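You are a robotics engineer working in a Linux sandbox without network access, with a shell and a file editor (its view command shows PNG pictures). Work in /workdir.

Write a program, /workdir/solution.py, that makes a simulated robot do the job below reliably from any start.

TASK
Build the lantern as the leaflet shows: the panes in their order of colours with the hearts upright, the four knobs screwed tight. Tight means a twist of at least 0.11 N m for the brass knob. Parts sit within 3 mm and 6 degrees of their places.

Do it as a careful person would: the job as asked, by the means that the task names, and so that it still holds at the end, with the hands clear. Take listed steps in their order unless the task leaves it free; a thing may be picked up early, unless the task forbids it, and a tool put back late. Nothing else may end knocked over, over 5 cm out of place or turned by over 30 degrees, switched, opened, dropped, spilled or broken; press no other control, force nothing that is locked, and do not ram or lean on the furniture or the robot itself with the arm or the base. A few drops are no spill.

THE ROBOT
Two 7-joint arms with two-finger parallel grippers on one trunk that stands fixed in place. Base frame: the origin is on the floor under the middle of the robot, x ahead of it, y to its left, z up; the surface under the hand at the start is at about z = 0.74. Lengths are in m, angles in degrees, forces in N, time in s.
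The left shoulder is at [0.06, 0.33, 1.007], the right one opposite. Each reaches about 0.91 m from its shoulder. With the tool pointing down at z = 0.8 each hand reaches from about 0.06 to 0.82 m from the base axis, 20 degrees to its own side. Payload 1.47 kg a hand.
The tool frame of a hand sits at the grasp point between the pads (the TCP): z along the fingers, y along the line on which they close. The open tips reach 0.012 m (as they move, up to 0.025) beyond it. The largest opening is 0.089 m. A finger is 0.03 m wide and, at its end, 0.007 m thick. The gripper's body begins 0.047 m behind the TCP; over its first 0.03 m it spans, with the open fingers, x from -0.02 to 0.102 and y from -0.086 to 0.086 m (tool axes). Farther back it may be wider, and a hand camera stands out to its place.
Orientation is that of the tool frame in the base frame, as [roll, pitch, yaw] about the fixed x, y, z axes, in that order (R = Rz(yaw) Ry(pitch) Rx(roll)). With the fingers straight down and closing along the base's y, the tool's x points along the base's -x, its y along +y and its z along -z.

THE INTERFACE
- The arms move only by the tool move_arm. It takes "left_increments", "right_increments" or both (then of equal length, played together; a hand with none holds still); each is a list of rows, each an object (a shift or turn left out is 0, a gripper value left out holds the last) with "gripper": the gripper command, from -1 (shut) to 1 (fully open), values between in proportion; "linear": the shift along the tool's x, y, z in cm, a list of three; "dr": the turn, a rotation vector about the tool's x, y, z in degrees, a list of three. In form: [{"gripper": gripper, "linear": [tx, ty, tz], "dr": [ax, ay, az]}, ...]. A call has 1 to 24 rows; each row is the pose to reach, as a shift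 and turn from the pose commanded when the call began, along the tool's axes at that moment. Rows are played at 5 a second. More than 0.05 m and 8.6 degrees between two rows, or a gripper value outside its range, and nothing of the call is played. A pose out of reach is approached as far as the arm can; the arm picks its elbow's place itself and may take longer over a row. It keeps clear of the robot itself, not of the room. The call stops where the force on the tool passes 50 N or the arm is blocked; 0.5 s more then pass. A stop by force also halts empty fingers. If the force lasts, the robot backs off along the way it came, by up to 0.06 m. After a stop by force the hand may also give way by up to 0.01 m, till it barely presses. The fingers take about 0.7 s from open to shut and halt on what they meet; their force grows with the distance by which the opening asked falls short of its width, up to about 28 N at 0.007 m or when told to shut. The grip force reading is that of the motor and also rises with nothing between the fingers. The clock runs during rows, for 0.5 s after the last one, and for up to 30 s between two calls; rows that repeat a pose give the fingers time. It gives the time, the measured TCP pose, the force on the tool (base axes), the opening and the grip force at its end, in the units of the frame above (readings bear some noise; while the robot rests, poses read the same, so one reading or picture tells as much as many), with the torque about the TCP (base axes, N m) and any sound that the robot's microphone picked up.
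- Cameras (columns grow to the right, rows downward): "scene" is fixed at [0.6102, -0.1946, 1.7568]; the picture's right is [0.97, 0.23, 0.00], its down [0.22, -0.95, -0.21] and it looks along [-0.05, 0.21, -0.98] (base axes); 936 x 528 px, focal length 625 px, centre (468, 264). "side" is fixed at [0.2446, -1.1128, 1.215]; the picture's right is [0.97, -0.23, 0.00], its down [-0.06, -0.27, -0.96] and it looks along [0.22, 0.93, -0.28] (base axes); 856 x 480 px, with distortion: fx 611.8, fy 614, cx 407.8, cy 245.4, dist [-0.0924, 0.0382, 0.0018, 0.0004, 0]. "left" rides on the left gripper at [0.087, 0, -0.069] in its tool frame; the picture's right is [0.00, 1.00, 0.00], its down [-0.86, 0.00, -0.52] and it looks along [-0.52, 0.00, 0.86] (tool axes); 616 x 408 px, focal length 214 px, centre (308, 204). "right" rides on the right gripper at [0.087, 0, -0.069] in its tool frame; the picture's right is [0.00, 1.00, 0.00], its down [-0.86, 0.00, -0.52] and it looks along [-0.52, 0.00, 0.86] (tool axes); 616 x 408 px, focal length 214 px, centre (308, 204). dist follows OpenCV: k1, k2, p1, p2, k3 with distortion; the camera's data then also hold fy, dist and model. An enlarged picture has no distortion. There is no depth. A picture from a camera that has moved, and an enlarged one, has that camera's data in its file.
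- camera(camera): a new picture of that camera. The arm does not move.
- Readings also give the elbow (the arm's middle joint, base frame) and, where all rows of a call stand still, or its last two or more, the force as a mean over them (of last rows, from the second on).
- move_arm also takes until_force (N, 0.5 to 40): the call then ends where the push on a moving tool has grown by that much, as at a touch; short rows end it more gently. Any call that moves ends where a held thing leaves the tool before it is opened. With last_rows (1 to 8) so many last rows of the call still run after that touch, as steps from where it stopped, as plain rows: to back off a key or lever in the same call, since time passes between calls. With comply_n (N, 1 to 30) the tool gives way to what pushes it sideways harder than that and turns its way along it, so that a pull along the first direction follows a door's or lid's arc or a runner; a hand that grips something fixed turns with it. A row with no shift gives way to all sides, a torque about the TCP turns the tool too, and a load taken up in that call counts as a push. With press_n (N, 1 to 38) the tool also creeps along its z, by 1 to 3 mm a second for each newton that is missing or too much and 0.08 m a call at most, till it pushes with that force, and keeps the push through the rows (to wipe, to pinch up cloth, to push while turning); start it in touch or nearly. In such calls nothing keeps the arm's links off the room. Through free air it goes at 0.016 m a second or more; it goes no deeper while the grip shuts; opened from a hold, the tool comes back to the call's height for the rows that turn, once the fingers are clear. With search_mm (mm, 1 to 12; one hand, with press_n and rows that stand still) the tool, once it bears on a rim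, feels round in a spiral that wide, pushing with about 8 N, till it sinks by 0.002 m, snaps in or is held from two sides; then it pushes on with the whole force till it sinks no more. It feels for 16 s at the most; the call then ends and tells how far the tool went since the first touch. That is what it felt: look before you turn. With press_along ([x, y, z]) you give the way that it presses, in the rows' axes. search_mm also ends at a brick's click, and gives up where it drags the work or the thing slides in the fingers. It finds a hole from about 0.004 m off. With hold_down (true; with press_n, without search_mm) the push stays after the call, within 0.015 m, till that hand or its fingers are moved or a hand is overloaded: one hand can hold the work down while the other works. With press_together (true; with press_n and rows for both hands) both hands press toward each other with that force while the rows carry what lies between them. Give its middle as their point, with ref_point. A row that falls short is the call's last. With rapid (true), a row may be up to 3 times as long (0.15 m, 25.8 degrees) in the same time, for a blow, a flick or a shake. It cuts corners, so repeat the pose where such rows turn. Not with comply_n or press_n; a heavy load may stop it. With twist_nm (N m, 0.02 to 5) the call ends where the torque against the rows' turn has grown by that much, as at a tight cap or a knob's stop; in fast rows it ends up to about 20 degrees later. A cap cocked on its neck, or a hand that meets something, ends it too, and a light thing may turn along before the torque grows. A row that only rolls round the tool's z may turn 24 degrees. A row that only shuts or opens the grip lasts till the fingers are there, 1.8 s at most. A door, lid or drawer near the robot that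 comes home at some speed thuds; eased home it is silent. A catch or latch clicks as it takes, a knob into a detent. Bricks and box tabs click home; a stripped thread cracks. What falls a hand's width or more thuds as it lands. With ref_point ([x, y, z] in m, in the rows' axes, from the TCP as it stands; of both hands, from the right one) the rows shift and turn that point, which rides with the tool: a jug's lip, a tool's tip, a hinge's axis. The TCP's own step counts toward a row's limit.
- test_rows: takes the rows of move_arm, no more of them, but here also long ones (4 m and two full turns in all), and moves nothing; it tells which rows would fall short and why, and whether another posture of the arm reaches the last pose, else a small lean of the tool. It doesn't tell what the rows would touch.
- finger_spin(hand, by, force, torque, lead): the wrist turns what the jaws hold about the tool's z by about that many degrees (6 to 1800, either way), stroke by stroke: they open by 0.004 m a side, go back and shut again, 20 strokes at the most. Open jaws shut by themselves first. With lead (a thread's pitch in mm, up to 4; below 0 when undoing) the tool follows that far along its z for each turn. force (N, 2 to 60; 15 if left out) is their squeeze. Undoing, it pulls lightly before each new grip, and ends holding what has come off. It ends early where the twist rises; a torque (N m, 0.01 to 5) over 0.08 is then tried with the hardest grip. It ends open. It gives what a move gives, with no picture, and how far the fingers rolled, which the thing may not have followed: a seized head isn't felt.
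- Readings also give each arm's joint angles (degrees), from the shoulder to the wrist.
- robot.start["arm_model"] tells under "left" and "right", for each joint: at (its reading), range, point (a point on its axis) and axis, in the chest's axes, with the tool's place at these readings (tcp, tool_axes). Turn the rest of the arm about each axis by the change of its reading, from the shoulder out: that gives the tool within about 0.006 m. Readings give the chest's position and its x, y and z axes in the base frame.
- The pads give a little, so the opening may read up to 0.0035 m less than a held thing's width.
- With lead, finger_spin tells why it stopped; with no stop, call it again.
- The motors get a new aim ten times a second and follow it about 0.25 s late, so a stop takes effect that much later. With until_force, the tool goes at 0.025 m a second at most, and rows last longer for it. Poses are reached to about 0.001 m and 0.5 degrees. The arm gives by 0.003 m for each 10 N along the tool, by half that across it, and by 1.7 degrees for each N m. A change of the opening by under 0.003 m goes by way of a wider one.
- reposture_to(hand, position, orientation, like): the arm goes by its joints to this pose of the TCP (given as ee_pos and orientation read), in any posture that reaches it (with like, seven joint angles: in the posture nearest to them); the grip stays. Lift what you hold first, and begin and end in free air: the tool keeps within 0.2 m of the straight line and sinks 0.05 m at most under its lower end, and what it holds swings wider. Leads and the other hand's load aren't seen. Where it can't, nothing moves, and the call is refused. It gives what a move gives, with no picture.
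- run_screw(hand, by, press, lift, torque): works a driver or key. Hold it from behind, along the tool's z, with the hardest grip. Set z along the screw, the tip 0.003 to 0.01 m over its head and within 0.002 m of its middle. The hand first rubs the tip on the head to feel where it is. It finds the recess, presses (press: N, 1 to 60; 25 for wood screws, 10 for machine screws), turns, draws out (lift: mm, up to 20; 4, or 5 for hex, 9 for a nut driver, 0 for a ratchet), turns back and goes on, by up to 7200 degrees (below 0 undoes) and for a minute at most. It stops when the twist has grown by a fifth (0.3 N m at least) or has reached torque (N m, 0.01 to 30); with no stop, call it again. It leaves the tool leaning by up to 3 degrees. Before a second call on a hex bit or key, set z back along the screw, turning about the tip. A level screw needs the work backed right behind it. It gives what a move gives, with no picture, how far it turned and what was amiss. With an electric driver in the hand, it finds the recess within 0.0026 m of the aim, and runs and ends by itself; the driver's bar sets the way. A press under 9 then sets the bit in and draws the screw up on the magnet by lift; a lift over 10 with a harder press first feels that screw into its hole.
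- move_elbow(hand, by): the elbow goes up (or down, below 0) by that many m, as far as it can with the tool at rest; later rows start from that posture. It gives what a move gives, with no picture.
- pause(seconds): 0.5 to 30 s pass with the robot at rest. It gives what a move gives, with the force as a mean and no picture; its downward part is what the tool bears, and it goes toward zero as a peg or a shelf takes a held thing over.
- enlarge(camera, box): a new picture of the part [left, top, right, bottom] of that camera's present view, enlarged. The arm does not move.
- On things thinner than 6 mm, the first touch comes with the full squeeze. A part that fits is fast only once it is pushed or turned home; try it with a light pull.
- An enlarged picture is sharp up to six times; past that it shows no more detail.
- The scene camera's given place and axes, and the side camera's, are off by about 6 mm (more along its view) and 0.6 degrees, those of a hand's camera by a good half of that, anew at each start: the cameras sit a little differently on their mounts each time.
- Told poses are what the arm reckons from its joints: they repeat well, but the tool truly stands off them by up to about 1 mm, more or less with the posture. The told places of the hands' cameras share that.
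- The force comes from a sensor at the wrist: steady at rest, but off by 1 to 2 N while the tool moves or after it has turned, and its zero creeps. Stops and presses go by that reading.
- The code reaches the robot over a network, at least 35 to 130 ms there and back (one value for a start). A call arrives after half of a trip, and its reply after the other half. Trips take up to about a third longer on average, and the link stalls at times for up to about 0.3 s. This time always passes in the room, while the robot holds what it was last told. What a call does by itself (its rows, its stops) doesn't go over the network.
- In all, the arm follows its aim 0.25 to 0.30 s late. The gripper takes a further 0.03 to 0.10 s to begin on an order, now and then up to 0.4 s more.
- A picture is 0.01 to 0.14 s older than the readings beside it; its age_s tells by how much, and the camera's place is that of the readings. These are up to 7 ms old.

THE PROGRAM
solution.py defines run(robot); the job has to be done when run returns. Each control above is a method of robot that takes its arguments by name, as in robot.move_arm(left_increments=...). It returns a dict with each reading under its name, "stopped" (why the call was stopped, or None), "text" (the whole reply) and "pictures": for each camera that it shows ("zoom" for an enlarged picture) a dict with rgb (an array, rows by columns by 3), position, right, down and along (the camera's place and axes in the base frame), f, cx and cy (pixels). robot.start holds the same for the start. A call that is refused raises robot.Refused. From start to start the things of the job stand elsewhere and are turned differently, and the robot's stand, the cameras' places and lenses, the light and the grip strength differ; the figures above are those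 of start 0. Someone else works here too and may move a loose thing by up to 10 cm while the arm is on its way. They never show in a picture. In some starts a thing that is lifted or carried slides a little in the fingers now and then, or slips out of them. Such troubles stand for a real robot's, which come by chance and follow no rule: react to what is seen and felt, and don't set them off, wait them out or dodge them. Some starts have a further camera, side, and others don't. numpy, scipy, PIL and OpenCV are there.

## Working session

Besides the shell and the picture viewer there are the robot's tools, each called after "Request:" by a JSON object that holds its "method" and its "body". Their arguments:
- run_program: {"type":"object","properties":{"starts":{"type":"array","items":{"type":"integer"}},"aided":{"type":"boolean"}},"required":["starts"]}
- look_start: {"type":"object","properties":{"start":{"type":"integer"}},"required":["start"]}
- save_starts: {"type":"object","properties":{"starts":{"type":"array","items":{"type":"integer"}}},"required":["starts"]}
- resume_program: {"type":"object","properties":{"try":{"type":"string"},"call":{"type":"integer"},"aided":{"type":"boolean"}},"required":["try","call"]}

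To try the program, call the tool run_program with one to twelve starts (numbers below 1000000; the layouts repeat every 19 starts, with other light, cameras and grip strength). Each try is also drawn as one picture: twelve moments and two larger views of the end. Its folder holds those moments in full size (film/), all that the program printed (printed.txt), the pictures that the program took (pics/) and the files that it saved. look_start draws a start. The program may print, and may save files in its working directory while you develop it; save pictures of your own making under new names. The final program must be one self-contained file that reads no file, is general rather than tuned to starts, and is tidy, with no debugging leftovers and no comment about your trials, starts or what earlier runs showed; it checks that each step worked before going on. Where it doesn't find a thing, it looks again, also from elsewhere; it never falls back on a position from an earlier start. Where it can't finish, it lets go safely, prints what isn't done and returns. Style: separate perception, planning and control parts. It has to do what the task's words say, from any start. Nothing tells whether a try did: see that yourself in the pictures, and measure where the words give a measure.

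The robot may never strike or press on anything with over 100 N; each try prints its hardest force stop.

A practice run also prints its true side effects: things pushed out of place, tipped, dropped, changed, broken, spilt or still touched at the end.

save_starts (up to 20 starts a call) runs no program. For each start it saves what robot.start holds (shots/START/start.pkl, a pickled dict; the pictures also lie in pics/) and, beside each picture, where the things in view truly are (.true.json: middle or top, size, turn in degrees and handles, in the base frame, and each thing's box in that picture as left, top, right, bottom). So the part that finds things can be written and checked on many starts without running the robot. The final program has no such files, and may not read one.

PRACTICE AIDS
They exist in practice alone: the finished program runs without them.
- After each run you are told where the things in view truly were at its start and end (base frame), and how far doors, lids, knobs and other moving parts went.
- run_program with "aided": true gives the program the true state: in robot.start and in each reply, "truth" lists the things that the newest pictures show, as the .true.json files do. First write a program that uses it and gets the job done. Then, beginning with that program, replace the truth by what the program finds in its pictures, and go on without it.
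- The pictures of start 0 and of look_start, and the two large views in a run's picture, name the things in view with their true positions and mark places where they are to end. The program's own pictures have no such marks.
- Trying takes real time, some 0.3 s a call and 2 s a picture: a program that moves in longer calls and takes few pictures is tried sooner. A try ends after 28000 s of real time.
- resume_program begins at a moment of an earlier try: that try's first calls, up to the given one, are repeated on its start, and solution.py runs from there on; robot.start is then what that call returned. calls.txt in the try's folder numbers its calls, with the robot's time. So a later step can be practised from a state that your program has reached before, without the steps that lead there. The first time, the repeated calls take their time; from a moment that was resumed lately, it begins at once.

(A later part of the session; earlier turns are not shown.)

```bash
cd /workdir && cat src/25_finding* src/27_cameras*
```

```text
# ======================================================================================================================
# Perception: finding the things
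# ======================================================================================================================

WORK_AREA = (0.64, 0.08), (0.30, 0.54)
TABLE_DEPTH = 0.42
LIKELY, SURE = 0.45, 0.62
UNBOUND = (10 * MM, 10 * MM, 10 * MM, 10, 10, 10)


def table_outline(view):
    """The corners of the table top, from the front strip of what has its colour; walls of that colour lie behind."""
    step = 4 * MM
    places = level_grid(*WORK_AREA, step, TABLE_Z)
    pixels = view.project(places)
    bare = (view.tint_at("table", pixels) > 0.5) & view.shows(pixels)
    bare = bare.reshape(len(np.unique(places[:, 0])), -1).astype(np.uint8)
    count, labels = cv2.connectedComponents(cv2.morphologyEx(bare, cv2.MORPH_OPEN, np.ones((4, 4), np.uint8)))
    areas = np.bincount(labels.ravel(), minlength=count) * step ** 2
    chosen = (labels.ravel() > 0) & (areas[labels.ravel()] > 0.004)
    if not chosen.any():
        raise Trouble("the table was not found")
    points = places[chosen, :2]
    hull = hull_of(points)
    sides = np.roll(hull, -1, 0) - hull
    along = -unit(sides[sides[:, 1].argmin()])
    back = np.array([along[1], -along[0]])
    front = (points @ back).min()
    right, left = np.percentile(points[points @ back < front + 0.15] @ along, (0, 100))
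    corners = ((front, right), (front + TABLE_DEPTH, right), (front + TABLE_DEPTH, left), (front, left))
    return np.array([depth * back + width * along for depth, width in corners])


def footprint(thing):
    return hull_of(thing.corners[:, :2])


def table_places(outline, step, taken=()):
    places = level_grid(*WORK_AREA, step)
    places = places[depth_inside(outline, places) > -10 * MM]
    for thing in taken:
        places = places[depth_inside(footprint(thing), places) < 0]
    return places


def places_near(pose, radius, step):
    return level_grid(pose[:2, 3], (radius, radius), step)


def turned_like(thing, pose):
    """The thing in that one of its like-looking turns which is nearest to the pose's."""
    off = bearing((thing.pose[:3, :3].T @ pose[:3, :3])[:, 0])
    turn = off - wrap(off, thing.shape.symmetry) if thing.shape.symmetry else off
    return Thing(thing.shape, thing.pose @ upright(0, 0, 0, turn), thing.support)


def best_of(things, least_support):
    best = max(things, key=lambda thing: thing.support, default=None)
    return best if best is not None and best.support >= least_support else None


def find_base_roughly(view, places, step, depth_doubt):
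    """The base as a camera sees it whose own place is still in doubt, and so at a free height."""
    spreads = resting(BASE, depth_doubt, 0.5)
    found = search(view, BASE, standing(BASE), places, step, keep=3, spreads=spreads)
    sight = lambda thing: unit(thing.middle - view.eye)
    tries = [Thing(BASE, moved(thing.pose, share * depth_doubt * sight(thing))) for thing in found[:2]
             for share in (-1.5, -0.7, 0, 0.7, 1.5)]
    return best_of([fit([view], [thing], spreads)[0] for thing in tries], LIKELY)


def calibrate(views, sightings, mount_spreads, base, base_spread):
    """The change of a camera's mount, and the base on the table, that agree with the base as sighted in each view."""
    spreads = np.array([*mount_spreads, base_spread, base_spread, 1000 * base_spread])
    base = upright(*base.pose[:2, 3], TABLE_Z, yaw_of(base.pose))
    targets = [view.project(turned_like(thing, base).corners) for view, thing in zip(views, sightings)]

    def stage(values):
        thing = Thing(BASE, moved(base, (*values[6:8], 0), (0, 0, values[8])))
        return [view.remounted(rigid(values[:3], values[3:6])) for view in views], [thing]

    def misses(scaled):
        shifted, (thing,) = stage(scaled * spreads)
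        return np.concatenate([scaled, *((view.project(thing.corners) - target).ravel()
                                         for view, target in zip(shifted, targets))])

    values = least_squares(misses, np.zeros(len(spreads))).x * spreads
    values = values + adjust(lambda more: stage(values + more), spreads, reach=1.5 * MM)
    shifted, (thing,) = stage(values)
    thing.support = min(support(view, thing) for view in shifted)
    return rigid(values[:3], values[3:6]), thing


def find_leaflet(view, outline):
    slope = rigid(turn=(0, -LEAFLET_SLOPE, 0))
    stances = [stance @ slope for stance in standing(LEAFLET, np.arange(-30, 31, 2))]
    return best_of(search(view, LEAFLET, stances, table_places(outline, 6 * MM), 6 * MM, keep=3,
                          spreads=resting(LEAFLET, 3 * MM, 1.0)), 0.3)


def find_standing(view, shape, places, step, others, count):
    """The likely places of the things of one shape that stand as they are kept, the likeliest first."""
    stances = standing(shape, np.arange(0, 90, 15) if shape is POST else None)
    found = search(view, shape, stances, places, step, others, 2 + 3 * count, resting(shape, 1.5 * MM))
    if shape is POST:
        found = sorted((with_grooves([view], post, others) for post in distinct(found, 0.3, 8 * MM)),
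                       key=lambda post: -post.support)
    return distinct(found, LIKELY, 20 * MM)


def with_grooves(views, post, others, spreads=resting(POST)):
    """The post, turned by quarter turns till its grooves are where the views show them."""
    def merit(thing):
        return sum(support(view, thing, others) + support(view, Thing(NOTCHES, thing.pose), others) for view in views)

    turns = [Thing(POST, post.pose @ upright(0, 0, 0, turn)) for turn in (0, 90, 180, 270)]
    return max((fit(views, [thing], spreads, others, reach=1.5 * MM)[0] for thing in turns), key=merit)


def find_tumbled(view, shape, places, step, floor, others, keep):
    """Likely poses of a thing that may stand, lean or lie at about the floor's height, the likeliest first."""
    plain, stances = PLAIN.get(shape, shape), []
    tilts, yaws = ((0, 15, 35, 55, 75, 90), range(0, 360, 8)) if shape.symmetry else ((0, 25, 90, 135), range(0, 360, 20))
    for tilt, yaw in itertools.product(tilts, yaws):
        if tilt or yaw <= plain.symmetry:
            tipped = Thing(plain, upright(0, 0, 0, yaw) @ rigid(turn=(tilt, 0, 0)))
            stances.append(moved(tipped.pose, (*-tipped.middle[:2], floor - tipped.corners[:, 2].min())))
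    found = search(view, plain, stances, places, step, others, keep, UNBOUND)
    return [Thing(shape, thing.pose, thing.support) for thing in found]


def pin_down(views, thing, others):
    """The thing in whatever pose the views agree on near its believed place; None if they show none."""
    shape, options = thing.shape, []
    places, floor = level_grid(thing.middle, (28 * MM, 28 * MM), 4 * MM), max(thing.corners[:, 2].min(), TABLE_Z + 6 * MM)
    for start in [thing, *(hit for view in views for hit in find_tumbled(view, shape, places, 4 * MM, floor, others, 8))]:
        option = Thing(PLAIN.get(shape, shape), start.pose)
        for reach in (8 * MM, 4 * MM, 2 * MM):
            option = fit(views, [option], UNBOUND, others, upright(*option.middle), reach)[0]
        if option.corners[:, 2].min() > TABLE_Z - 12 * MM:
            options.append(Thing(shape, option.pose, np.mean([support(view, option, others) for view in views])))
    best = best_of(options, 0.55)
    if best and shape.symmetry and not top_end_up(views, best):
        best = best.flipped()
    return with_grooves(views, best, others, np.array(UNBOUND) / 10) if best and shape is POST else best


def top_end_up(views, thing):
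    """Whether the thing's z axis points to its top end. A pane's top is where the lobes of its heart are."""
    facing = lambda view: abs(unit(view.eye - thing.middle) @ thing.pose[:3, 1])
    view = max(views, key=facing)
    if thing.shape not in PANES.values() or facing(view) < 0.3:
        return thing.pose[2, 2] > 0

    def colours(points):
        both = np.array([(way * x, 0, z) for x, z in points for way in (1, -1)]) * MM
        return unit(view.read(view.soft, view.project(apply(thing.pose, both))))

    lobes, heart = [(15, 60), (17, 57), (11, 63), (14, 62)], colours([(4, 46), (4, 54)]).mean(0)
    unlike = [np.linalg.norm(colours(points) - heart) for points in (lobes, [(x, 99 - z) for x, z in lobes])]
    return unlike[0] < unlike[1]


def rack_under(panes):
    middle = np.mean([pane.pose[:2, 3] for pane in panes], axis=0)
    return Thing(RACK, upright(*middle, TABLE_Z, yaw_of(panes[0].pose)))


def refind(view, thing, others, radius):
    """The thing, standing as it is believed to, within the radius of its believed place; None if it isn't there."""
    shape = thing.shape
    step = max(2 * MM, 4 * view.pixel_size(thing.middle), radius / 30)
    yaws = np.arange(0, 90, 15) if shape is POST else None
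    stances = [upright(0, 0, thing.pose[2, 3], yaw_of(stance) + yaw_of(thing.pose)) for stance in standing(shape, yaws)]
    spreads = resting(shape, MM, 1.0)
    found = search(view, shape, stances, places_near(thing.pose, radius, step), step, others, 4, spreads)
    found = sorted(found + fit([view], [thing], spreads, others, reach=4 * MM), key=lambda option: -option.support)
    if shape is POST:
        found = [with_grooves([view], post, others, spreads) for post in found[:2]]
    best = best_of(found, SURE)
    return best and turned_like(best, thing.pose)


def fit_lantern(view, lantern, others):
    """The lantern's parts, moved as one to where the view shows them; None if it doesn't show them near there."""
    for reach in (4 * MM, 10 * MM, 20 * MM):
        fitted = fit([view], lantern, resting(BASE, 0.7 * MM, 0.1), others, reach=reach)
        fitted = fit([view], fitted, resting(BASE, 0.3 * MM), others, reach=1.5 * MM)
        lengths = np.array([Outline(view, thing, [*fitted, *others]).weights.sum() for thing in fitted])
        if lengths @ [thing.support for thing in fitted] > SURE * (lengths.sum() + 10):
            return fitted
    return None


def find_lantern(view, lantern, places):
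    """The lantern's parts, wherever on the table they now stand."""
    fitted = fit_lantern(view, lantern, [])
    if not fitted:
        top = [thing for thing in lantern if thing.shape in (BASE, ROOF)][-1]
        stances = [at_height(stance, top.pose[2, 3]) for stance in standing(top.shape)]
        for option in search(view, top.shape, stances, places, 5 * MM, keep=6):
            motion = turned_like(option, top.pose).pose @ inverse(top.pose)
            fitted = fitted or fit_lantern(view, [thing.carried(motion) for thing in lantern], [])
    return on_table(fitted) if fitted else lantern


def on_table(lantern):
    """The lantern's parts without the view's error in height and tilt."""
    base = lantern[0].pose
    return [thing.carried(upright(*base[:2, 3], TABLE_Z, yaw_of(base)) @ inverse(base)) for thing in lantern]


def fit_in_hand(view, gripped, tool, others):
    """Where a held thing truly is that was gripped in that pose. Between flat pads it may slide down and pivot."""
    shape, pads = gripped.shape, tool @ rigid((0, 0, 15 * MM))
    shifts, play = ((-3, 0, 3), 1.3 * MM) if shape in PANES.values() else ((0,), 0.7 * MM)

    def tried(drop, shift, pivot=0):
        spreads = (play, 0.7 * MM, 2 * MM, 2.0 if shape is ROOF else 0.2, 3.0 if pivot else 0.5, 0.4 * bool(shape.symmetry))
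        start = pads @ rigid((shift * MM, 0, 0), (0, pivot, 0)) @ inverse(pads) @ raised(gripped.pose, -drop * MM)
        held = fit([view], [Thing(shape, start)], spreads, others, pads, 3.5 * MM)[0]
        change = inverse(gripped.pose) @ held.pose
        doubt = 0.04 * ramp(np.abs(change[:3, 3]), 2 * MM, 6 * MM).sum() + 0.15 * ramp(tilt_of(change), 1, 5)
        return held_support(view, held, others) - doubt, held

    drops = range(-4, 33, 4) if shape.corners[-1, 2] > 50 * MM else range(-3, 16, 3)
    rated = [tried(drop, shift) for drop in drops for shift in shifts]
    if max(merit for merit, _ in rated) < 0.42:
        rated += [tried(drop, 0, pivot) for drop in drops[1::2] for pivot in (-30, -20, -12, -5, 5, 12, 20, 30)]
    return max(rated, key=lambda option: option[0])[1]


def edge_support(view, thing, outline, part):
    """How well the view bears out a part of the thing's outline: 0 to 1."""
    trust = trace(view, outline, thing.shape.tint, max(1.5, 0.5 * MM / view.pixel_size(thing.middle)))[1]
    return float(ramp(trust[part], 0.1, 0.7) @ outline.weights[part] / (outline.weights[part].sum() + 2))


def held_support(view, thing, others):
    """The support of a held thing by its edges. Those that lie level in the picture show a slide, and count half."""
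    outline = Outline(view, thing, others, spacing=2.0)
    level = np.abs(outline.normals[:, 1]) > 0.7
    return (edge_support(view, thing, outline, level) + edge_support(view, thing, outline, ~level)) / 2


def sits_in_place(view, part, others, felt):
    """Whether the view shows the part at its pose. If it wasn't felt to bear there, its top has to show clearly too."""
    seen = fit([view], [part], resting(part.shape, 2 * MM, 1.0), others)[0]
    off, outline = seen.middle - part.middle, Outline(view, seen, others, spacing=2.0)
    top = outline.points[:, 2] > (0.99 * part.shape.corners[-1, 2] if part.shape.blocks else 0)
    return (seen.support > SURE and abs(off[2]) < 2.3 * MM and np.linalg.norm(off[:2]) < 3 * MM
            and (felt or edge_support(view, seen, outline, top) > SURE))


def post_turn(view, post, others):
    """By how much a post is turned on its rod."""
    top, spreads = raised(post.pose, POST_HEIGHT), (0.6 * MM, 0.6 * MM, 0, 0.4, 0.4, 5)
    options = [fit([view], [Thing(POST, post.pose @ upright(0, 0, 0, turn))], spreads, others, top, 2 * MM)[0]
               for turn in (0, 8, -8, 18, -18, 30, -30)]
    return wrap(yaw_of((best_of(options, options[0].support + 0.08) or options[0]).pose) - yaw_of(post.pose))


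def find_grooves(view, lantern, pane_pose, others):
    """The upper ends of the bottoms of the two grooves for a pane at that pose, the one nearer the camera first."""
    ends = []
    for post in sorted((thing for thing in lantern if thing.shape is POST), key=lambda p: apart(p.pose, pane_pose))[:2]:
        top = raised(post.pose, POST_HEIGHT)
        rest = [thing for thing in [*lantern, *others] if thing is not post]
        seen = fit([view], [post], (0.6 * MM, 0.6 * MM, 0, 0.4, 0.4, 3), rest, top, 1.5 * MM)[0]
        bottoms = apply(seen.pose, [(6 * MM, 0, POST_HEIGHT), (0, 6 * MM, POST_HEIGHT)])
        ends.append(min(bottoms, key=lambda point: np.linalg.norm(point - pane_pose[:3, 3])))
    return sorted(ends, key=lambda point: np.linalg.norm(point - view.eye))
# ======================================================================================================================
# Perception: the cameras
# ======================================================================================================================

class SceneCamera:
    """The fixed camera over the table. mount is what has been learnt about the error of its told pose."""

    MOUNT_SPREADS = (6 * MM, 6 * MM, 15 * MM, 0.6, 0.6, 0.6)

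    def __init__(self, link):
        self.link, self.mount = link, np.eye(4)

    def view(self, times=3):
        """The work area, enlarged tile by tile."""
        whole = self.link.call("camera", camera="scene")["pictures"]["scene"]
        coarse = View(whole, told_pose(whole) @ self.mount)
        tile = coarse.size // times
        rgb = cv2.resize(whole["rgb"], None, fx=times, fy=times, interpolation=cv2.INTER_CUBIC)
        pixels = coarse.project(level_grid(*WORK_AREA, 20 * MM, TABLE_Z))
        for corner in np.unique(pixels[coarse.shows(pixels)] // tile, axis=0).astype(int) * tile:
            part = self.link.call("enlarge", camera="scene", box=[*corner.tolist(), *(corner + tile).tolist()])
            part = part["pictures"]["zoom"]
            scale = times * whole["f"] / part["f"]
            shift = [times * whole[key] - 0.5 - scale * (part[key] - 0.5) for key in ("cx", "cy")]
            cv2.warpAffine(part["rgb"], np.column_stack([scale * np.eye(2), shift]), rgb.shape[1::-1], rgb,
                           cv2.INTER_NEAREST, cv2.BORDER_TRANSPARENT)
        (left, top), (right, bottom) = (times * np.clip([pixels.min(0) - 30, pixels.max(0) + 30], 0, coarse.size)).astype(int)
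        return View({"rgb": rgb[top:bottom, left:right].copy(), "f": times * whole["f"], "cx": times * whole["cx"] - left,
                     "cy": times * whole["cy"] - top}, coarse.pose)


class HandCamera:
    """The camera on a hand. Its place is reckoned from the tool's reading, so that seen and commanded places agree."""

    MOUNT_SPREADS = (4 * MM, 4 * MM, 6 * MM, 0.4, 0.4, 0.4)

    def __init__(self, link, hand):
        self.link, self.hand = link, hand
        self.mount, self.white = np.eye(4), None
        self.whole = link.call("camera", camera=hand.side)["pictures"][hand.side]
        self.seat = inverse(hand.pose) @ told_pose(self.whole)

    def foreseen(self, tool, opening):
        """A view, good for its geometry alone, as it would be from that tool pose."""
        return View(self.whole, tool @ self.seat @ self.mount, np.ones(3), [Thing(gripper_shape(opening), tool)])

    def view(self, things=(), margin=0.0):
        """A new picture, enlarged to just show the things with that margin; the whole one if none are given."""
        if things:
            box = self.box_around(np.vstack([thing.corners for thing in things]), margin)
            picture = self.link.call("enlarge", camera=self.hand.side, box=box)["pictures"]["zoom"]
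        else:
            picture = self.link.call("camera", camera=self.hand.side)["pictures"][self.hand.side]
        pose, tool = told_pose(picture), self.hand.pose
        pose[:3, 3] = (tool @ self.seat)[:3, 3]
        return View(picture, pose @ self.mount, self.white, [Thing(gripper_shape(self.hand.opening + PAD_GIVE), tool)])

    def box_around(self, points, margin):
        view = self.foreseen(self.hand.pose, 0.0)
        spread_out = points[:, None] + [(*corner, 0) for corner in rectangle(margin, margin)]
        pixels = np.clip(view.project(spread_out).reshape(-1, 2), 0, view.size)
        size = view.size * np.clip((np.ptp(pixels, axis=0) / view.size).max(), 1 / 5, 1)
        corner = np.clip((pixels.min(0) + pixels.max(0) - size) / 2, 0, view.size - size)
        return np.rint([*corner, *(corner + size)]).astype(int).tolist()
```

```bash
cd /workdir && cat src/30_arm* src/35_planning*
```

```text
# ======================================================================================================================
# Planning: what the arms can reach
# ======================================================================================================================

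SHOULDERS = {"left": np.array([0.06, 0.33, 1.007]), "right": np.array([0.06, -0.33, 1.007])}
HANDEDNESS = {"left": 1, "right": -1}
UPPER_ARM, FOREARM, WRIST_OFFSET, WRIST_TO_TCP = 0.2977, 0.3512, 0.076, 0.2468
UPPER_ARM_KINK, FOREARM_KINK = 10.16, 12.75


def azimuth(side, position):
    return bearing(np.asarray(position)[:2] - SHOULDERS[side][:2])


def wrist_roll(side, pose):
    """The last joint's angle for a pose with the fingers about down: zero with the camera facing away."""
    return wrap(yaw_of(pose) - azimuth(side, pose[:3, 3]))


def reach_margin(side, pose):
    """How much farther the arm could stretch its wrist than this tool pose needs."""
    to_flange = apply(pose, (0, 0, -WRIST_TO_TCP)) - SHOULDERS[side]
    along = to_flange @ pose[:3, 2]
    across = np.linalg.norm(to_flange - along * pose[:3, 2])
    return UPPER_ARM + FOREARM - math.hypot(along, across - WRIST_OFFSET)


def plain_posture(side, pose):
    """The joint angles that reach a pose with the fingers down and the elbow straight up."""
    offset = pose[:3, 3] - SHOULDERS[side]
    out, up = math.hypot(offset[0], offset[1]) - WRIST_OFFSET, offset[2] + WRIST_TO_TCP
    span = min(math.hypot(out, up), UPPER_ARM + FOREARM - MM)
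    at_shoulder = math.acos((UPPER_ARM ** 2 + span ** 2 - FOREARM ** 2) / (2 * UPPER_ARM * span))
    at_elbow = math.acos((UPPER_ARM ** 2 + FOREARM ** 2 - span ** 2) / (2 * UPPER_ARM * FOREARM))
    shoulder = 90 - math.degrees(math.atan2(up, out) + at_shoulder) - UPPER_ARM_KINK
    elbow = 180 - math.degrees(at_elbow) + UPPER_ARM_KINK + FOREARM_KINK
    sign = HANDEDNESS[side]
    return [-sign * azimuth(side, pose[:3, 3]), shoulder, 0.0, elbow, 0.0, 180 - shoulder - elbow,
            sign * wrist_roll(side, pose)]


def parking_pose(side):
    """Beside the robot, out of the other hand's way and out of the scene camera's view of the table."""
    sign = HANDEDNESS[side]
    return tool_down((0.32, sign * 0.50, 1.06), sign * 150)


def reach_radius(z):
    """How far from its shoulder a hand reaches at that height with the fingers down."""
    return math.sqrt((UPPER_ARM + FOREARM) ** 2 - (z + WRIST_TO_TCP - SHOULDERS["left"][2]) ** 2) + WRIST_OFFSET


def within_reach(side, pose, margin=4 * MM):
    """The pose, drawn toward the shoulder as far as the arm needs."""
    inward = -toward(azimuth(side, pose[:3, 3]))
    for _ in range(4):
        pose = moved(pose, inward * max(0.0, margin - reach_margin(side, pose)))
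    return pose
# ======================================================================================================================
# Planning: the order of the steps, grasps, free places and routes
# ======================================================================================================================

# A part's place in the base's frame, and from how high above it the part is let down.
Slot = namedtuple("Slot", "name shape pose entry")
# The tool's pose in a thing's frame, the width held, the opening before and after, how much it is disliked, and how
# high over its place the thing has to be let go because the fingers don't fit in.
Grasp = namedtuple("Grasp", "pose width opening cost drop", defaults=[0.0])
# Which hand takes a thing with which grasp, and its tool poses for picking and placing.
Transfer = namedtuple("Transfer", "side grasp pick place cost")
Slide = namedtuple("Slide", "goal swept in_the_way cost")

MOST_ROLL, MOST_LEAN = 168, 62
SIGHTING_GAP = 20 * MM


def leaflet_steps():
    """The leaflet's steps 2 to 9. The base's x axis points away from the robot."""
    def on_rod(corner, z):
        return upright(0, 0, z, 90 * corner) @ upright(ROD_OFFSET, ROD_OFFSET, 0, 180)

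    def in_wall(wall):
        return upright(0, 0, BASE_FLOOR, wall) @ upright(ROD_OFFSET, 0, 0, 90)

    corners = {"back left": 0, "back right": 3, "front right": 2, "front left": 1}
    walls = {"blue": 0, "green": 90, "yellow": -90, "red": 180}
    eaves, top = BASE_FLOOR + POST_HEIGHT, BASE_FLOOR + POST_HEIGHT + ROOF_THICKNESS
    return [*(Slot(f"{name} post", POST, on_rod(k, BASE_FLOOR), ROD_TOP - BASE_FLOOR) for name, k in corners.items()),
            Slot("tea light", LIGHT, upright(0, 0, BASE_FLOOR), RING_TOP - BASE_FLOOR),
            *(Slot(f"{colour} pane", PANES[colour], in_wall(wall), POST_HEIGHT) for colour, wall in walls.items()),
            Slot("roof frame", ROOF, upright(0, 0, eaves), ROD_TOP - eaves),
            *(Slot(f"{name} knob", KNOB, on_rod(k, top), ROD_TOP - top) for name, k in corners.items())]


class Bench:
    """What is believed to be on the table: the lantern so far, the loose parts, their holders and the leaflet."""

    def __init__(self):
        self.table = self.leaflet = self.base = None
        self.holders, self.loose, self.built = [], [], {}
        self.phantoms = []

    @property
    def lantern(self):
        return [self.base, *self.built.values()]

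    @lantern.setter
    def lantern(self, things):
        self.base, self.built = things[0], dict(zip(self.built, things[1:]))

    def things(self, but=()):
        everything = [self.leaflet, *self.lantern, *self.holders, *self.loose]
        return [thing for thing in everything if thing is not None and thing not in but]

    def place_of(self, slot):
        return self.base.pose @ slot.pose

    @property
    def skyline(self):
        """A height at which one passes over everything but the leaflet."""
        tops = [thing.corners[:, 2].max() for thing in self.things(but=[self.leaflet])]
        return max([TABLE_Z + ROD_TOP, *tops]) + 13 * MM


def boxes_of(things):
    """The centres, axes and half sizes of all the things' boxes."""
    boxes = [(apply(thing.pose, (low + high) / 2), thing.pose[:3, :3], (high - low) / 2)
             for thing in things for low, high in thing.shape.bulk]
    return [np.array(column) for column in zip(*boxes)]


def gap_between(first, second):
    """A lower bound of the distance between two sets of boxes."""
    def along_axes(own, other):
        (centres, axes, halves), (other_centres, other_axes, other_halves) = own, other
        offsets = np.einsum("ikp,ijk->ijp", axes, other_centres[None] - centres[:, None])
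        spans = np.einsum("ijpq,jq->ijp", np.abs(np.einsum("ikp,jkq->ijpq", axes, other_axes)), other_halves)
        return np.linalg.norm(np.maximum(np.abs(offsets) - halves[:, None] - spans, 0), axis=2)

    return float(np.maximum(along_axes(first, second), along_axes(second, first).T).min())


def room_for_hand(tool, opening, obstacles):
    return gap_between(boxes_of(hand_at(raised(tool, 4 * MM), opening)), obstacles)


def pinch(point, yaw, tilt, depth, width, slack, cost=0.0):
    """A grasp whose fingertips go by that depth past a point, leaning by tilt about the line on which they close."""
    pose = tool_down(np.array(point) * MM, yaw) @ rigid(turn=(0, tilt, 0)) @ rigid((0, 0, depth * MM - tip_reach(width)))
    return Grasp(pose, width, width + slack * MM, cost + abs(tilt) / 5)


def grasps_of(shape, tilts):
    """Grasps from above on a standing thing, the best liked first."""
    def over_table(height, tilt, spare):
        return (height - spare - 15 * abs(math.sin(math.radians(tilt)))) / math.cos(math.radians(tilt))

    if shape is POST:
        grasps = [pinch((0, 0, 79), yaw, tilt, 17, POST_WIDTH, 18) for yaw in (0, 90, 180, 270) for tilt in tilts]
    elif shape is ROOF:
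        bar = BASE_HALF - ROOF_WINDOW
        grasps = [pinch((0, way * 45.5, 8), 0, 0, 6.8, bar, 16) for way in (1, -1)]
    elif shape is KNOB:
        grasps = [pinch((0, 0, 15.5), 0, tilt, min(11, over_table(15.5, tilt, 2.5)), KNOB_WIDTH, slack, cost)
                  for tilt in tilts for slack, cost in ((16, 0), (7, 1))]
    elif shape is LIGHT:
        grasps = [pinch((0, 0, 14), 0, tilt, min(6, over_table(14, tilt, 2.5)), LIGHT_WIDTH, slack, cost)
                  for tilt in tilts for slack, cost in ((14, 0), (7, 1))]
    elif shape is BASE:
        grasps = [pinch((0, 0, 23.5), 0, 0, 4.8, 2 * RING_RADIUS - MM, 18)]
    else:
        grasps = [pinch((0, 0, 79), 0, tilt, 17, PANE_THICKNESS, 19) for tilt in tilts]
    return sorted(grasps, key=lambda grasp: grasp.cost)


def grasps_across(thing):
    """Grasps across a thing that lies or leans, with the hand upright or leaning along it."""
    shape, axes = thing.shape, thing.pose[:3, :3].T
    if shape is POST:
        across, width, heights, depths = min(axes[:2], key=lambda axis: abs(axis[2])), POST_WIDTH, (80, 20, 65, 35, 50), [8]
    elif shape is KNOB:
        across, width, heights, depths = unit(np.cross(axes[2], (0, 0, 1))), KNOB_WIDTH, [15], [9]
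    elif shape is LIGHT:
        across, width, heights, depths = unit(np.cross(axes[2], (0, 0, 1))), LIGHT_WIDTH, [12], (14, 7, 4)
    else:
        across, width, heights, depths = axes[0], PANE_WIDTH, (82, 68, 50, 25), (10, 3)
    grasps, down = [], unit(across * across[2] - (0, 0, 1))
    for way, lean, height, depth in itertools.product((1, -1), (0, 30, -30, 45, -45), heights, depths):
        tool = rigid(apply(thing.pose, (0, 0, height * MM)) + depth * MM * down)
        tool[:3, :3] = np.column_stack([way * np.cross(across, down), way * across, down])
        tool = tool @ rigid(turn=(0, lean, 0)) @ rigid((15 * MM * np.sign(lean), 0, -tip_reach(width)))
        cost = abs(lean) / 15 + heights.index(height) / 2 + depths.index(depth)
        drop = ROD_TOP - height * MM if shape in PANES.values() else 0.0
        grasps.append(Grasp(inverse(thing.pose) @ tool, width, width + 9 * MM, cost, drop))
    return sorted(grasps, key=lambda grasp: grasp.cost)


def like_poses(shape, pose):
    """The poses in which the thing looks just as it does in the given one."""
    return [pose @ upright(0, 0, 0, turn) for turn in range(0, 360, shape.symmetry or 15)]


def ways_to_take(thing, tilts):
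    """The grasps for a thing as it stands or lies, and the poses of it to which they may be applied."""
    if thing.stands:
        grasps = grasps_of(thing.shape, tilts)
        held_at = apply(thing.pose, grasps[0].pose[:3, 3] * (0, 0, 0.9))
        return grasps, like_poses(thing.shape, moved(thing.pose, turn=-lean_of(thing.pose), about=held_at))
    if thing.shape is ROOF:
        return grasps_of(ROOF, tilts), like_poses(ROOF, thing.pose)
    return grasps_across(thing), [thing.pose]


def awkwardness(side, tool, opening, obstacles, rise):
    """How much a tool pose is disliked; infinite if it can't be taken or left upward by that rise."""
    lean, reach = 180 - tilt_of(tool), reach_margin(side, raised(tool, rise))
    if lean > MOST_LEAN or reach < 0 or abs(wrist_roll(side, tool)) > MOST_ROLL:
        return math.inf
    if lean > 5:
        fingers, camera = hand_at(tool, opening)
        if lowest_of([fingers]) < TABLE_Z - 2 * MM or lowest_of([camera]) < TABLE_Z + 12 * MM:
            return math.inf
    room = room_for_hand(tool, opening, obstacles)
    if room < 2 * MM:
        return math.inf
    return float(3 * ramp(reach, 15 * MM, 0) + 3 * ramp(room, 8 * MM, 2 * MM) + ramp(room, 25 * MM, 0)
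                 + ramp(lean, 35, MOST_LEAN) * (1 + 5 * ramp(reach, 60 * MM, 0)))


def plan_transfer(bench, thing, goals, rise, hands, tilts=(0,), facing=None):
    """The best way to bring a thing to one of the goal poses, from that rise above it, or None.

    hands gives, for each side, its wrist's present roll and the cost of using it; facing is a point that the camera
    should be turned to at the goal.
    """
    obstacles, best = boxes_of(bench.things(but=[thing])), None
    grasps, starts = ways_to_take(thing, tilts)
    for grasp, (side, (roll, bother)) in itertools.product(grasps, hands.items()):
        if best and best.cost < grasp.cost:
            break

        def options(poses, height, drop=0.0):
            rated = [(awkwardness(side, raised(pose @ grasp.pose, drop * pose[2, 2]), grasp.opening, obstacles,
                                  height - drop * pose[2, 2]), pose @ grasp.pose) for pose in poses]
            return [(cost, wrist_roll(side, tool), tool) for cost, tool in rated if cost < math.inf]

        picks = options(starts, 25 * MM)
        places = picks and options(goals, rise, grasp.drop)
        for (first, start, pick), (second, end, place) in itertools.product(picks, places):
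            cost = grasp.cost + bother + first + second + (abs(start - roll) + abs(end - start)) / 400
            if facing is not None:
                cost += 0.5 * (1 - unit(facing[:2] - place[:2, 3]) @ place[:2, 0])
            if best is None or cost < best.cost:
                best = Transfer(side, grasp, pick, place, cost)
    return best


def resting_poses(thing, places, side):
    """Lists of poses in which to leave a thing at those places, the best liked first.

    A fallen pane is laid with its top end toward that side's shoulder; a knob or the tea light that is let go at a
    slant drops onto its foot by itself.
    """
    def turned(tipping, yaws):
        return [upright(*place, yaw + azimuth(side, place)) @ tipping for place in places for yaw in yaws]

    shape, all_round = thing.shape, range(0, 360, 20)
    if shape in PANES.values():
        flat = rigid((0, PANE_HEIGHT / 2, PANE_THICKNESS / 2), (90, 0, 0))
        return [turned(flat, yaws) + turned(flat @ upright(0, 0, 0, 180), yaws) for yaws in ((-120, -90, -60), (-160, -20))]
    if shape is POST:
        return [turned(np.eye(4), all_round) + turned(Thing(POST, np.eye(4)).flipped().pose, all_round)]
    if thing.stands or shape is ROOF:
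        return [turned(np.eye(4), all_round)]
    hinge = thing.pose[:3, :3].T @ unit(np.cross((0, 0, 1), thing.pose[:3, 2]))
    radius = 9 * MM if shape is KNOB else LIGHT_WIDTH / 2
    return [turned(rigid((0, 0, radius * math.sin(math.radians(slant))), slant * hinge), all_round)
            for slant in (0, 12, 24, 45, 65, 90)]


def plan_steadying(bench, side, knobs):
    """The pose in which that hand rests its shut fingertips on the roof frame, clear of a hand that turns the knobs."""
    turning = [part for knob in knobs for yaw in range(0, 360, 30)
               for part in hand_at(tool_down(apply(knob.pose, (0, 0, 30 * MM)), yaw), 40 * MM)]
    obstacles = boxes_of(turning + bench.things(but=[part for part in bench.lantern if part.shape is not KNOB]))
    spot = apply(bench.base.pose, (0, HANDEDNESS[side] * 48 * MM, BASE_FLOOR + POST_HEIGHT + ROOF_THICKNESS))
    outward = yaw_of(bench.base.pose) + HANDEDNESS[side] * 90
    poses = [tool_down(spot, outward + turn) @ rigid(turn=(0, -lean, 0)) @ rigid((-15 * MM, 0, -tip_reach(0.0)))
             for lean in (55, 48) for turn in range(-40, 41, 10)]
    return max(poses, key=lambda pose: min(room_for_hand(pose, 0.0, obstacles), reach_margin(side, pose) / 3, 16 * MM)
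               - abs(wrap(yaw_of(pose) - HANDEDNESS[side] * 100)) * MM / 30)


def plan_squaring(bench, side, post):
    """The tool pose in which the sides of the fingers lie against an outer face of the post as it should stand."""
    height, obstacles = POST_HEIGHT - 10 * MM + tip_reach(5 * MM), boxes_of(bench.things(but=[post]))
    poses = [post.pose @ upright(0, 0, 0, face) @ tool_down((-POST_WIDTH / 2 - 15 * MM, 0, height), yaw)
             for face in (0, 90) for yaw in (0, 180)]
    return min(poses, key=lambda pose: awkwardness(side, pose, 5 * MM, obstacles, 40 * MM))


def free_places(bench, thing, room, kept_clear=()):
    """Places on the table with that much room around them."""
    places = level_grid(*WORK_AREA, 10 * MM, TABLE_Z)
    places = places[depth_inside(bench.table, places) > room]
    for outline in [*map(footprint, bench.things(but=[thing])), *kept_clear]:
        places = places[depth_inside(outline, places) < -room]
    return places


def handy_places(places, sides, near, count=6):
    """A few of the places, apart from each other, that those hands reach well, those near the point first."""
    for side in sides:
        places = places[np.linalg.norm(places[:, :2] - SHOULDERS[side][:2], axis=1) < reach_radius(0.95) - 20 * MM]
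    chosen = []
    for place in places[np.argsort(np.linalg.norm(places[:, :2] - near[:2], axis=1))]:
        if len(chosen) < count and all(np.linalg.norm(place - other) > 30 * MM for other in chosen):
            chosen.append(place)
    return chosen


def overstretch(base, shifts):
    """For each shift of the base, by how much the left hand's posts and the right hand's parts lie too far out."""
    def beyond(side, points, z):
        points = apply(base.pose, [(x, y, 0) for x, y in points])[:, :2] + shifts[:, None, :2]
        farthest = np.linalg.norm(points - SHOULDERS[side][:2], axis=2).max(1)
        return np.maximum(farthest - reach_radius(z) + 20 * MM, 0)

    rods, walls = rectangle(ROD_OFFSET, ROD_OFFSET), circle((0, 0), ROD_OFFSET, 4)
    return np.hypot(beyond("left", rods, 0.985), np.maximum(beyond("right", walls, 0.98), beyond("right", rods, 0.94)))


def plan_base_slide(bench):
    """Where to slide the base so that both hands reach it, with the area it sweeps and the small parts in the way."""
    base, slides = bench.base, []
    shifts = level_grid((0, 0), (0.18, 0.18), 5 * MM)
    for turn in (0, -yaw_of(base.pose)):
        shares = np.linspace(0, 1, 16)
        stages = [Thing(BASE, moved(base.pose, turn=(0, 0, share * turn))) for share in shares]
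        costs = (overstretch(stages[-1], shifts) / (25 * MM)) ** 2 + np.linalg.norm(shifts, axis=1)
        costs += 0.1 if turn else 0.04 * shifts.any(1)
        overhangs = depth_inside(bench.table, footprint(stages[-1]) + shifts[:, None, :2]).min(1) < 15 * MM
        costs += 1000 * overhangs * (shifts.any(1) | bool(turn))
        crossed = {}
        for thing in bench.things(but=bench.lantern):
            gaps = np.array([-depth_inside(hull_of(footprint(thing)[:, None] - footprint(stage)), share * shifts)
                             for share, stage in zip(shares, stages)])
            small = thing.shape in (KNOB, LIGHT)
            hit = gaps.min(0) < min((14 if small else 8) * MM, gaps[0, 0] - MM)
            costs += hit * (0.08 if small else 1000) + 0.04 * ramp(gaps[-1], (35 if small else 20) * MM, 0)
            if small:
                crossed[thing] = hit
        best = costs.argmin()
        swept = hull_of([footprint(stage) + share * shifts[best, :2] for share, stage in zip(shares, stages)])
        slides.append(Slide(moved(stages[-1].pose, shifts[best]), swept,
                            [thing for thing, hit in crossed.items() if hit[best]], costs[best]))
    return min(slides, key=lambda slide: slide.cost)


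def plan_route(bench, side, start, goal, hang):
    """Stations from one tool pose to another over everything, for a load that hangs that far under the TCP.

    The hand crosses and turns in front of the leaflet, which is higher than the way.
    """
    z = bench.skyline + hang
    up, over = (within_reach(side, at_height(pose, max(z, pose[2, 3]))) for pose in (start, goal))
    turning = abs(wrap(yaw_of(goal) - yaw_of(start)))
    stations = [within_reach(side, at_height(start, min(up[2, 3], start[2, 3] + 25 * MM)), 0)] \
        if apart(start, up) > MM else []
    stations.append(up)
    if bench.leaflet and (turning > 20 or apart(start, goal) > 30 * MM):
        back = toward(bearing(bench.leaflet.pose[:3, 0]))
        for pose in (up, over):
            stations.append(moved(pose, -back * max(0.0, (pose - bench.leaflet.pose)[:3, 3] @ back + 20 * MM)))
    stations += [over, goal]
    return [station for before, station in zip([start, *stations], stations)
            if station is goal or not np.allclose(before, station, atol=0.3 * MM)]
```

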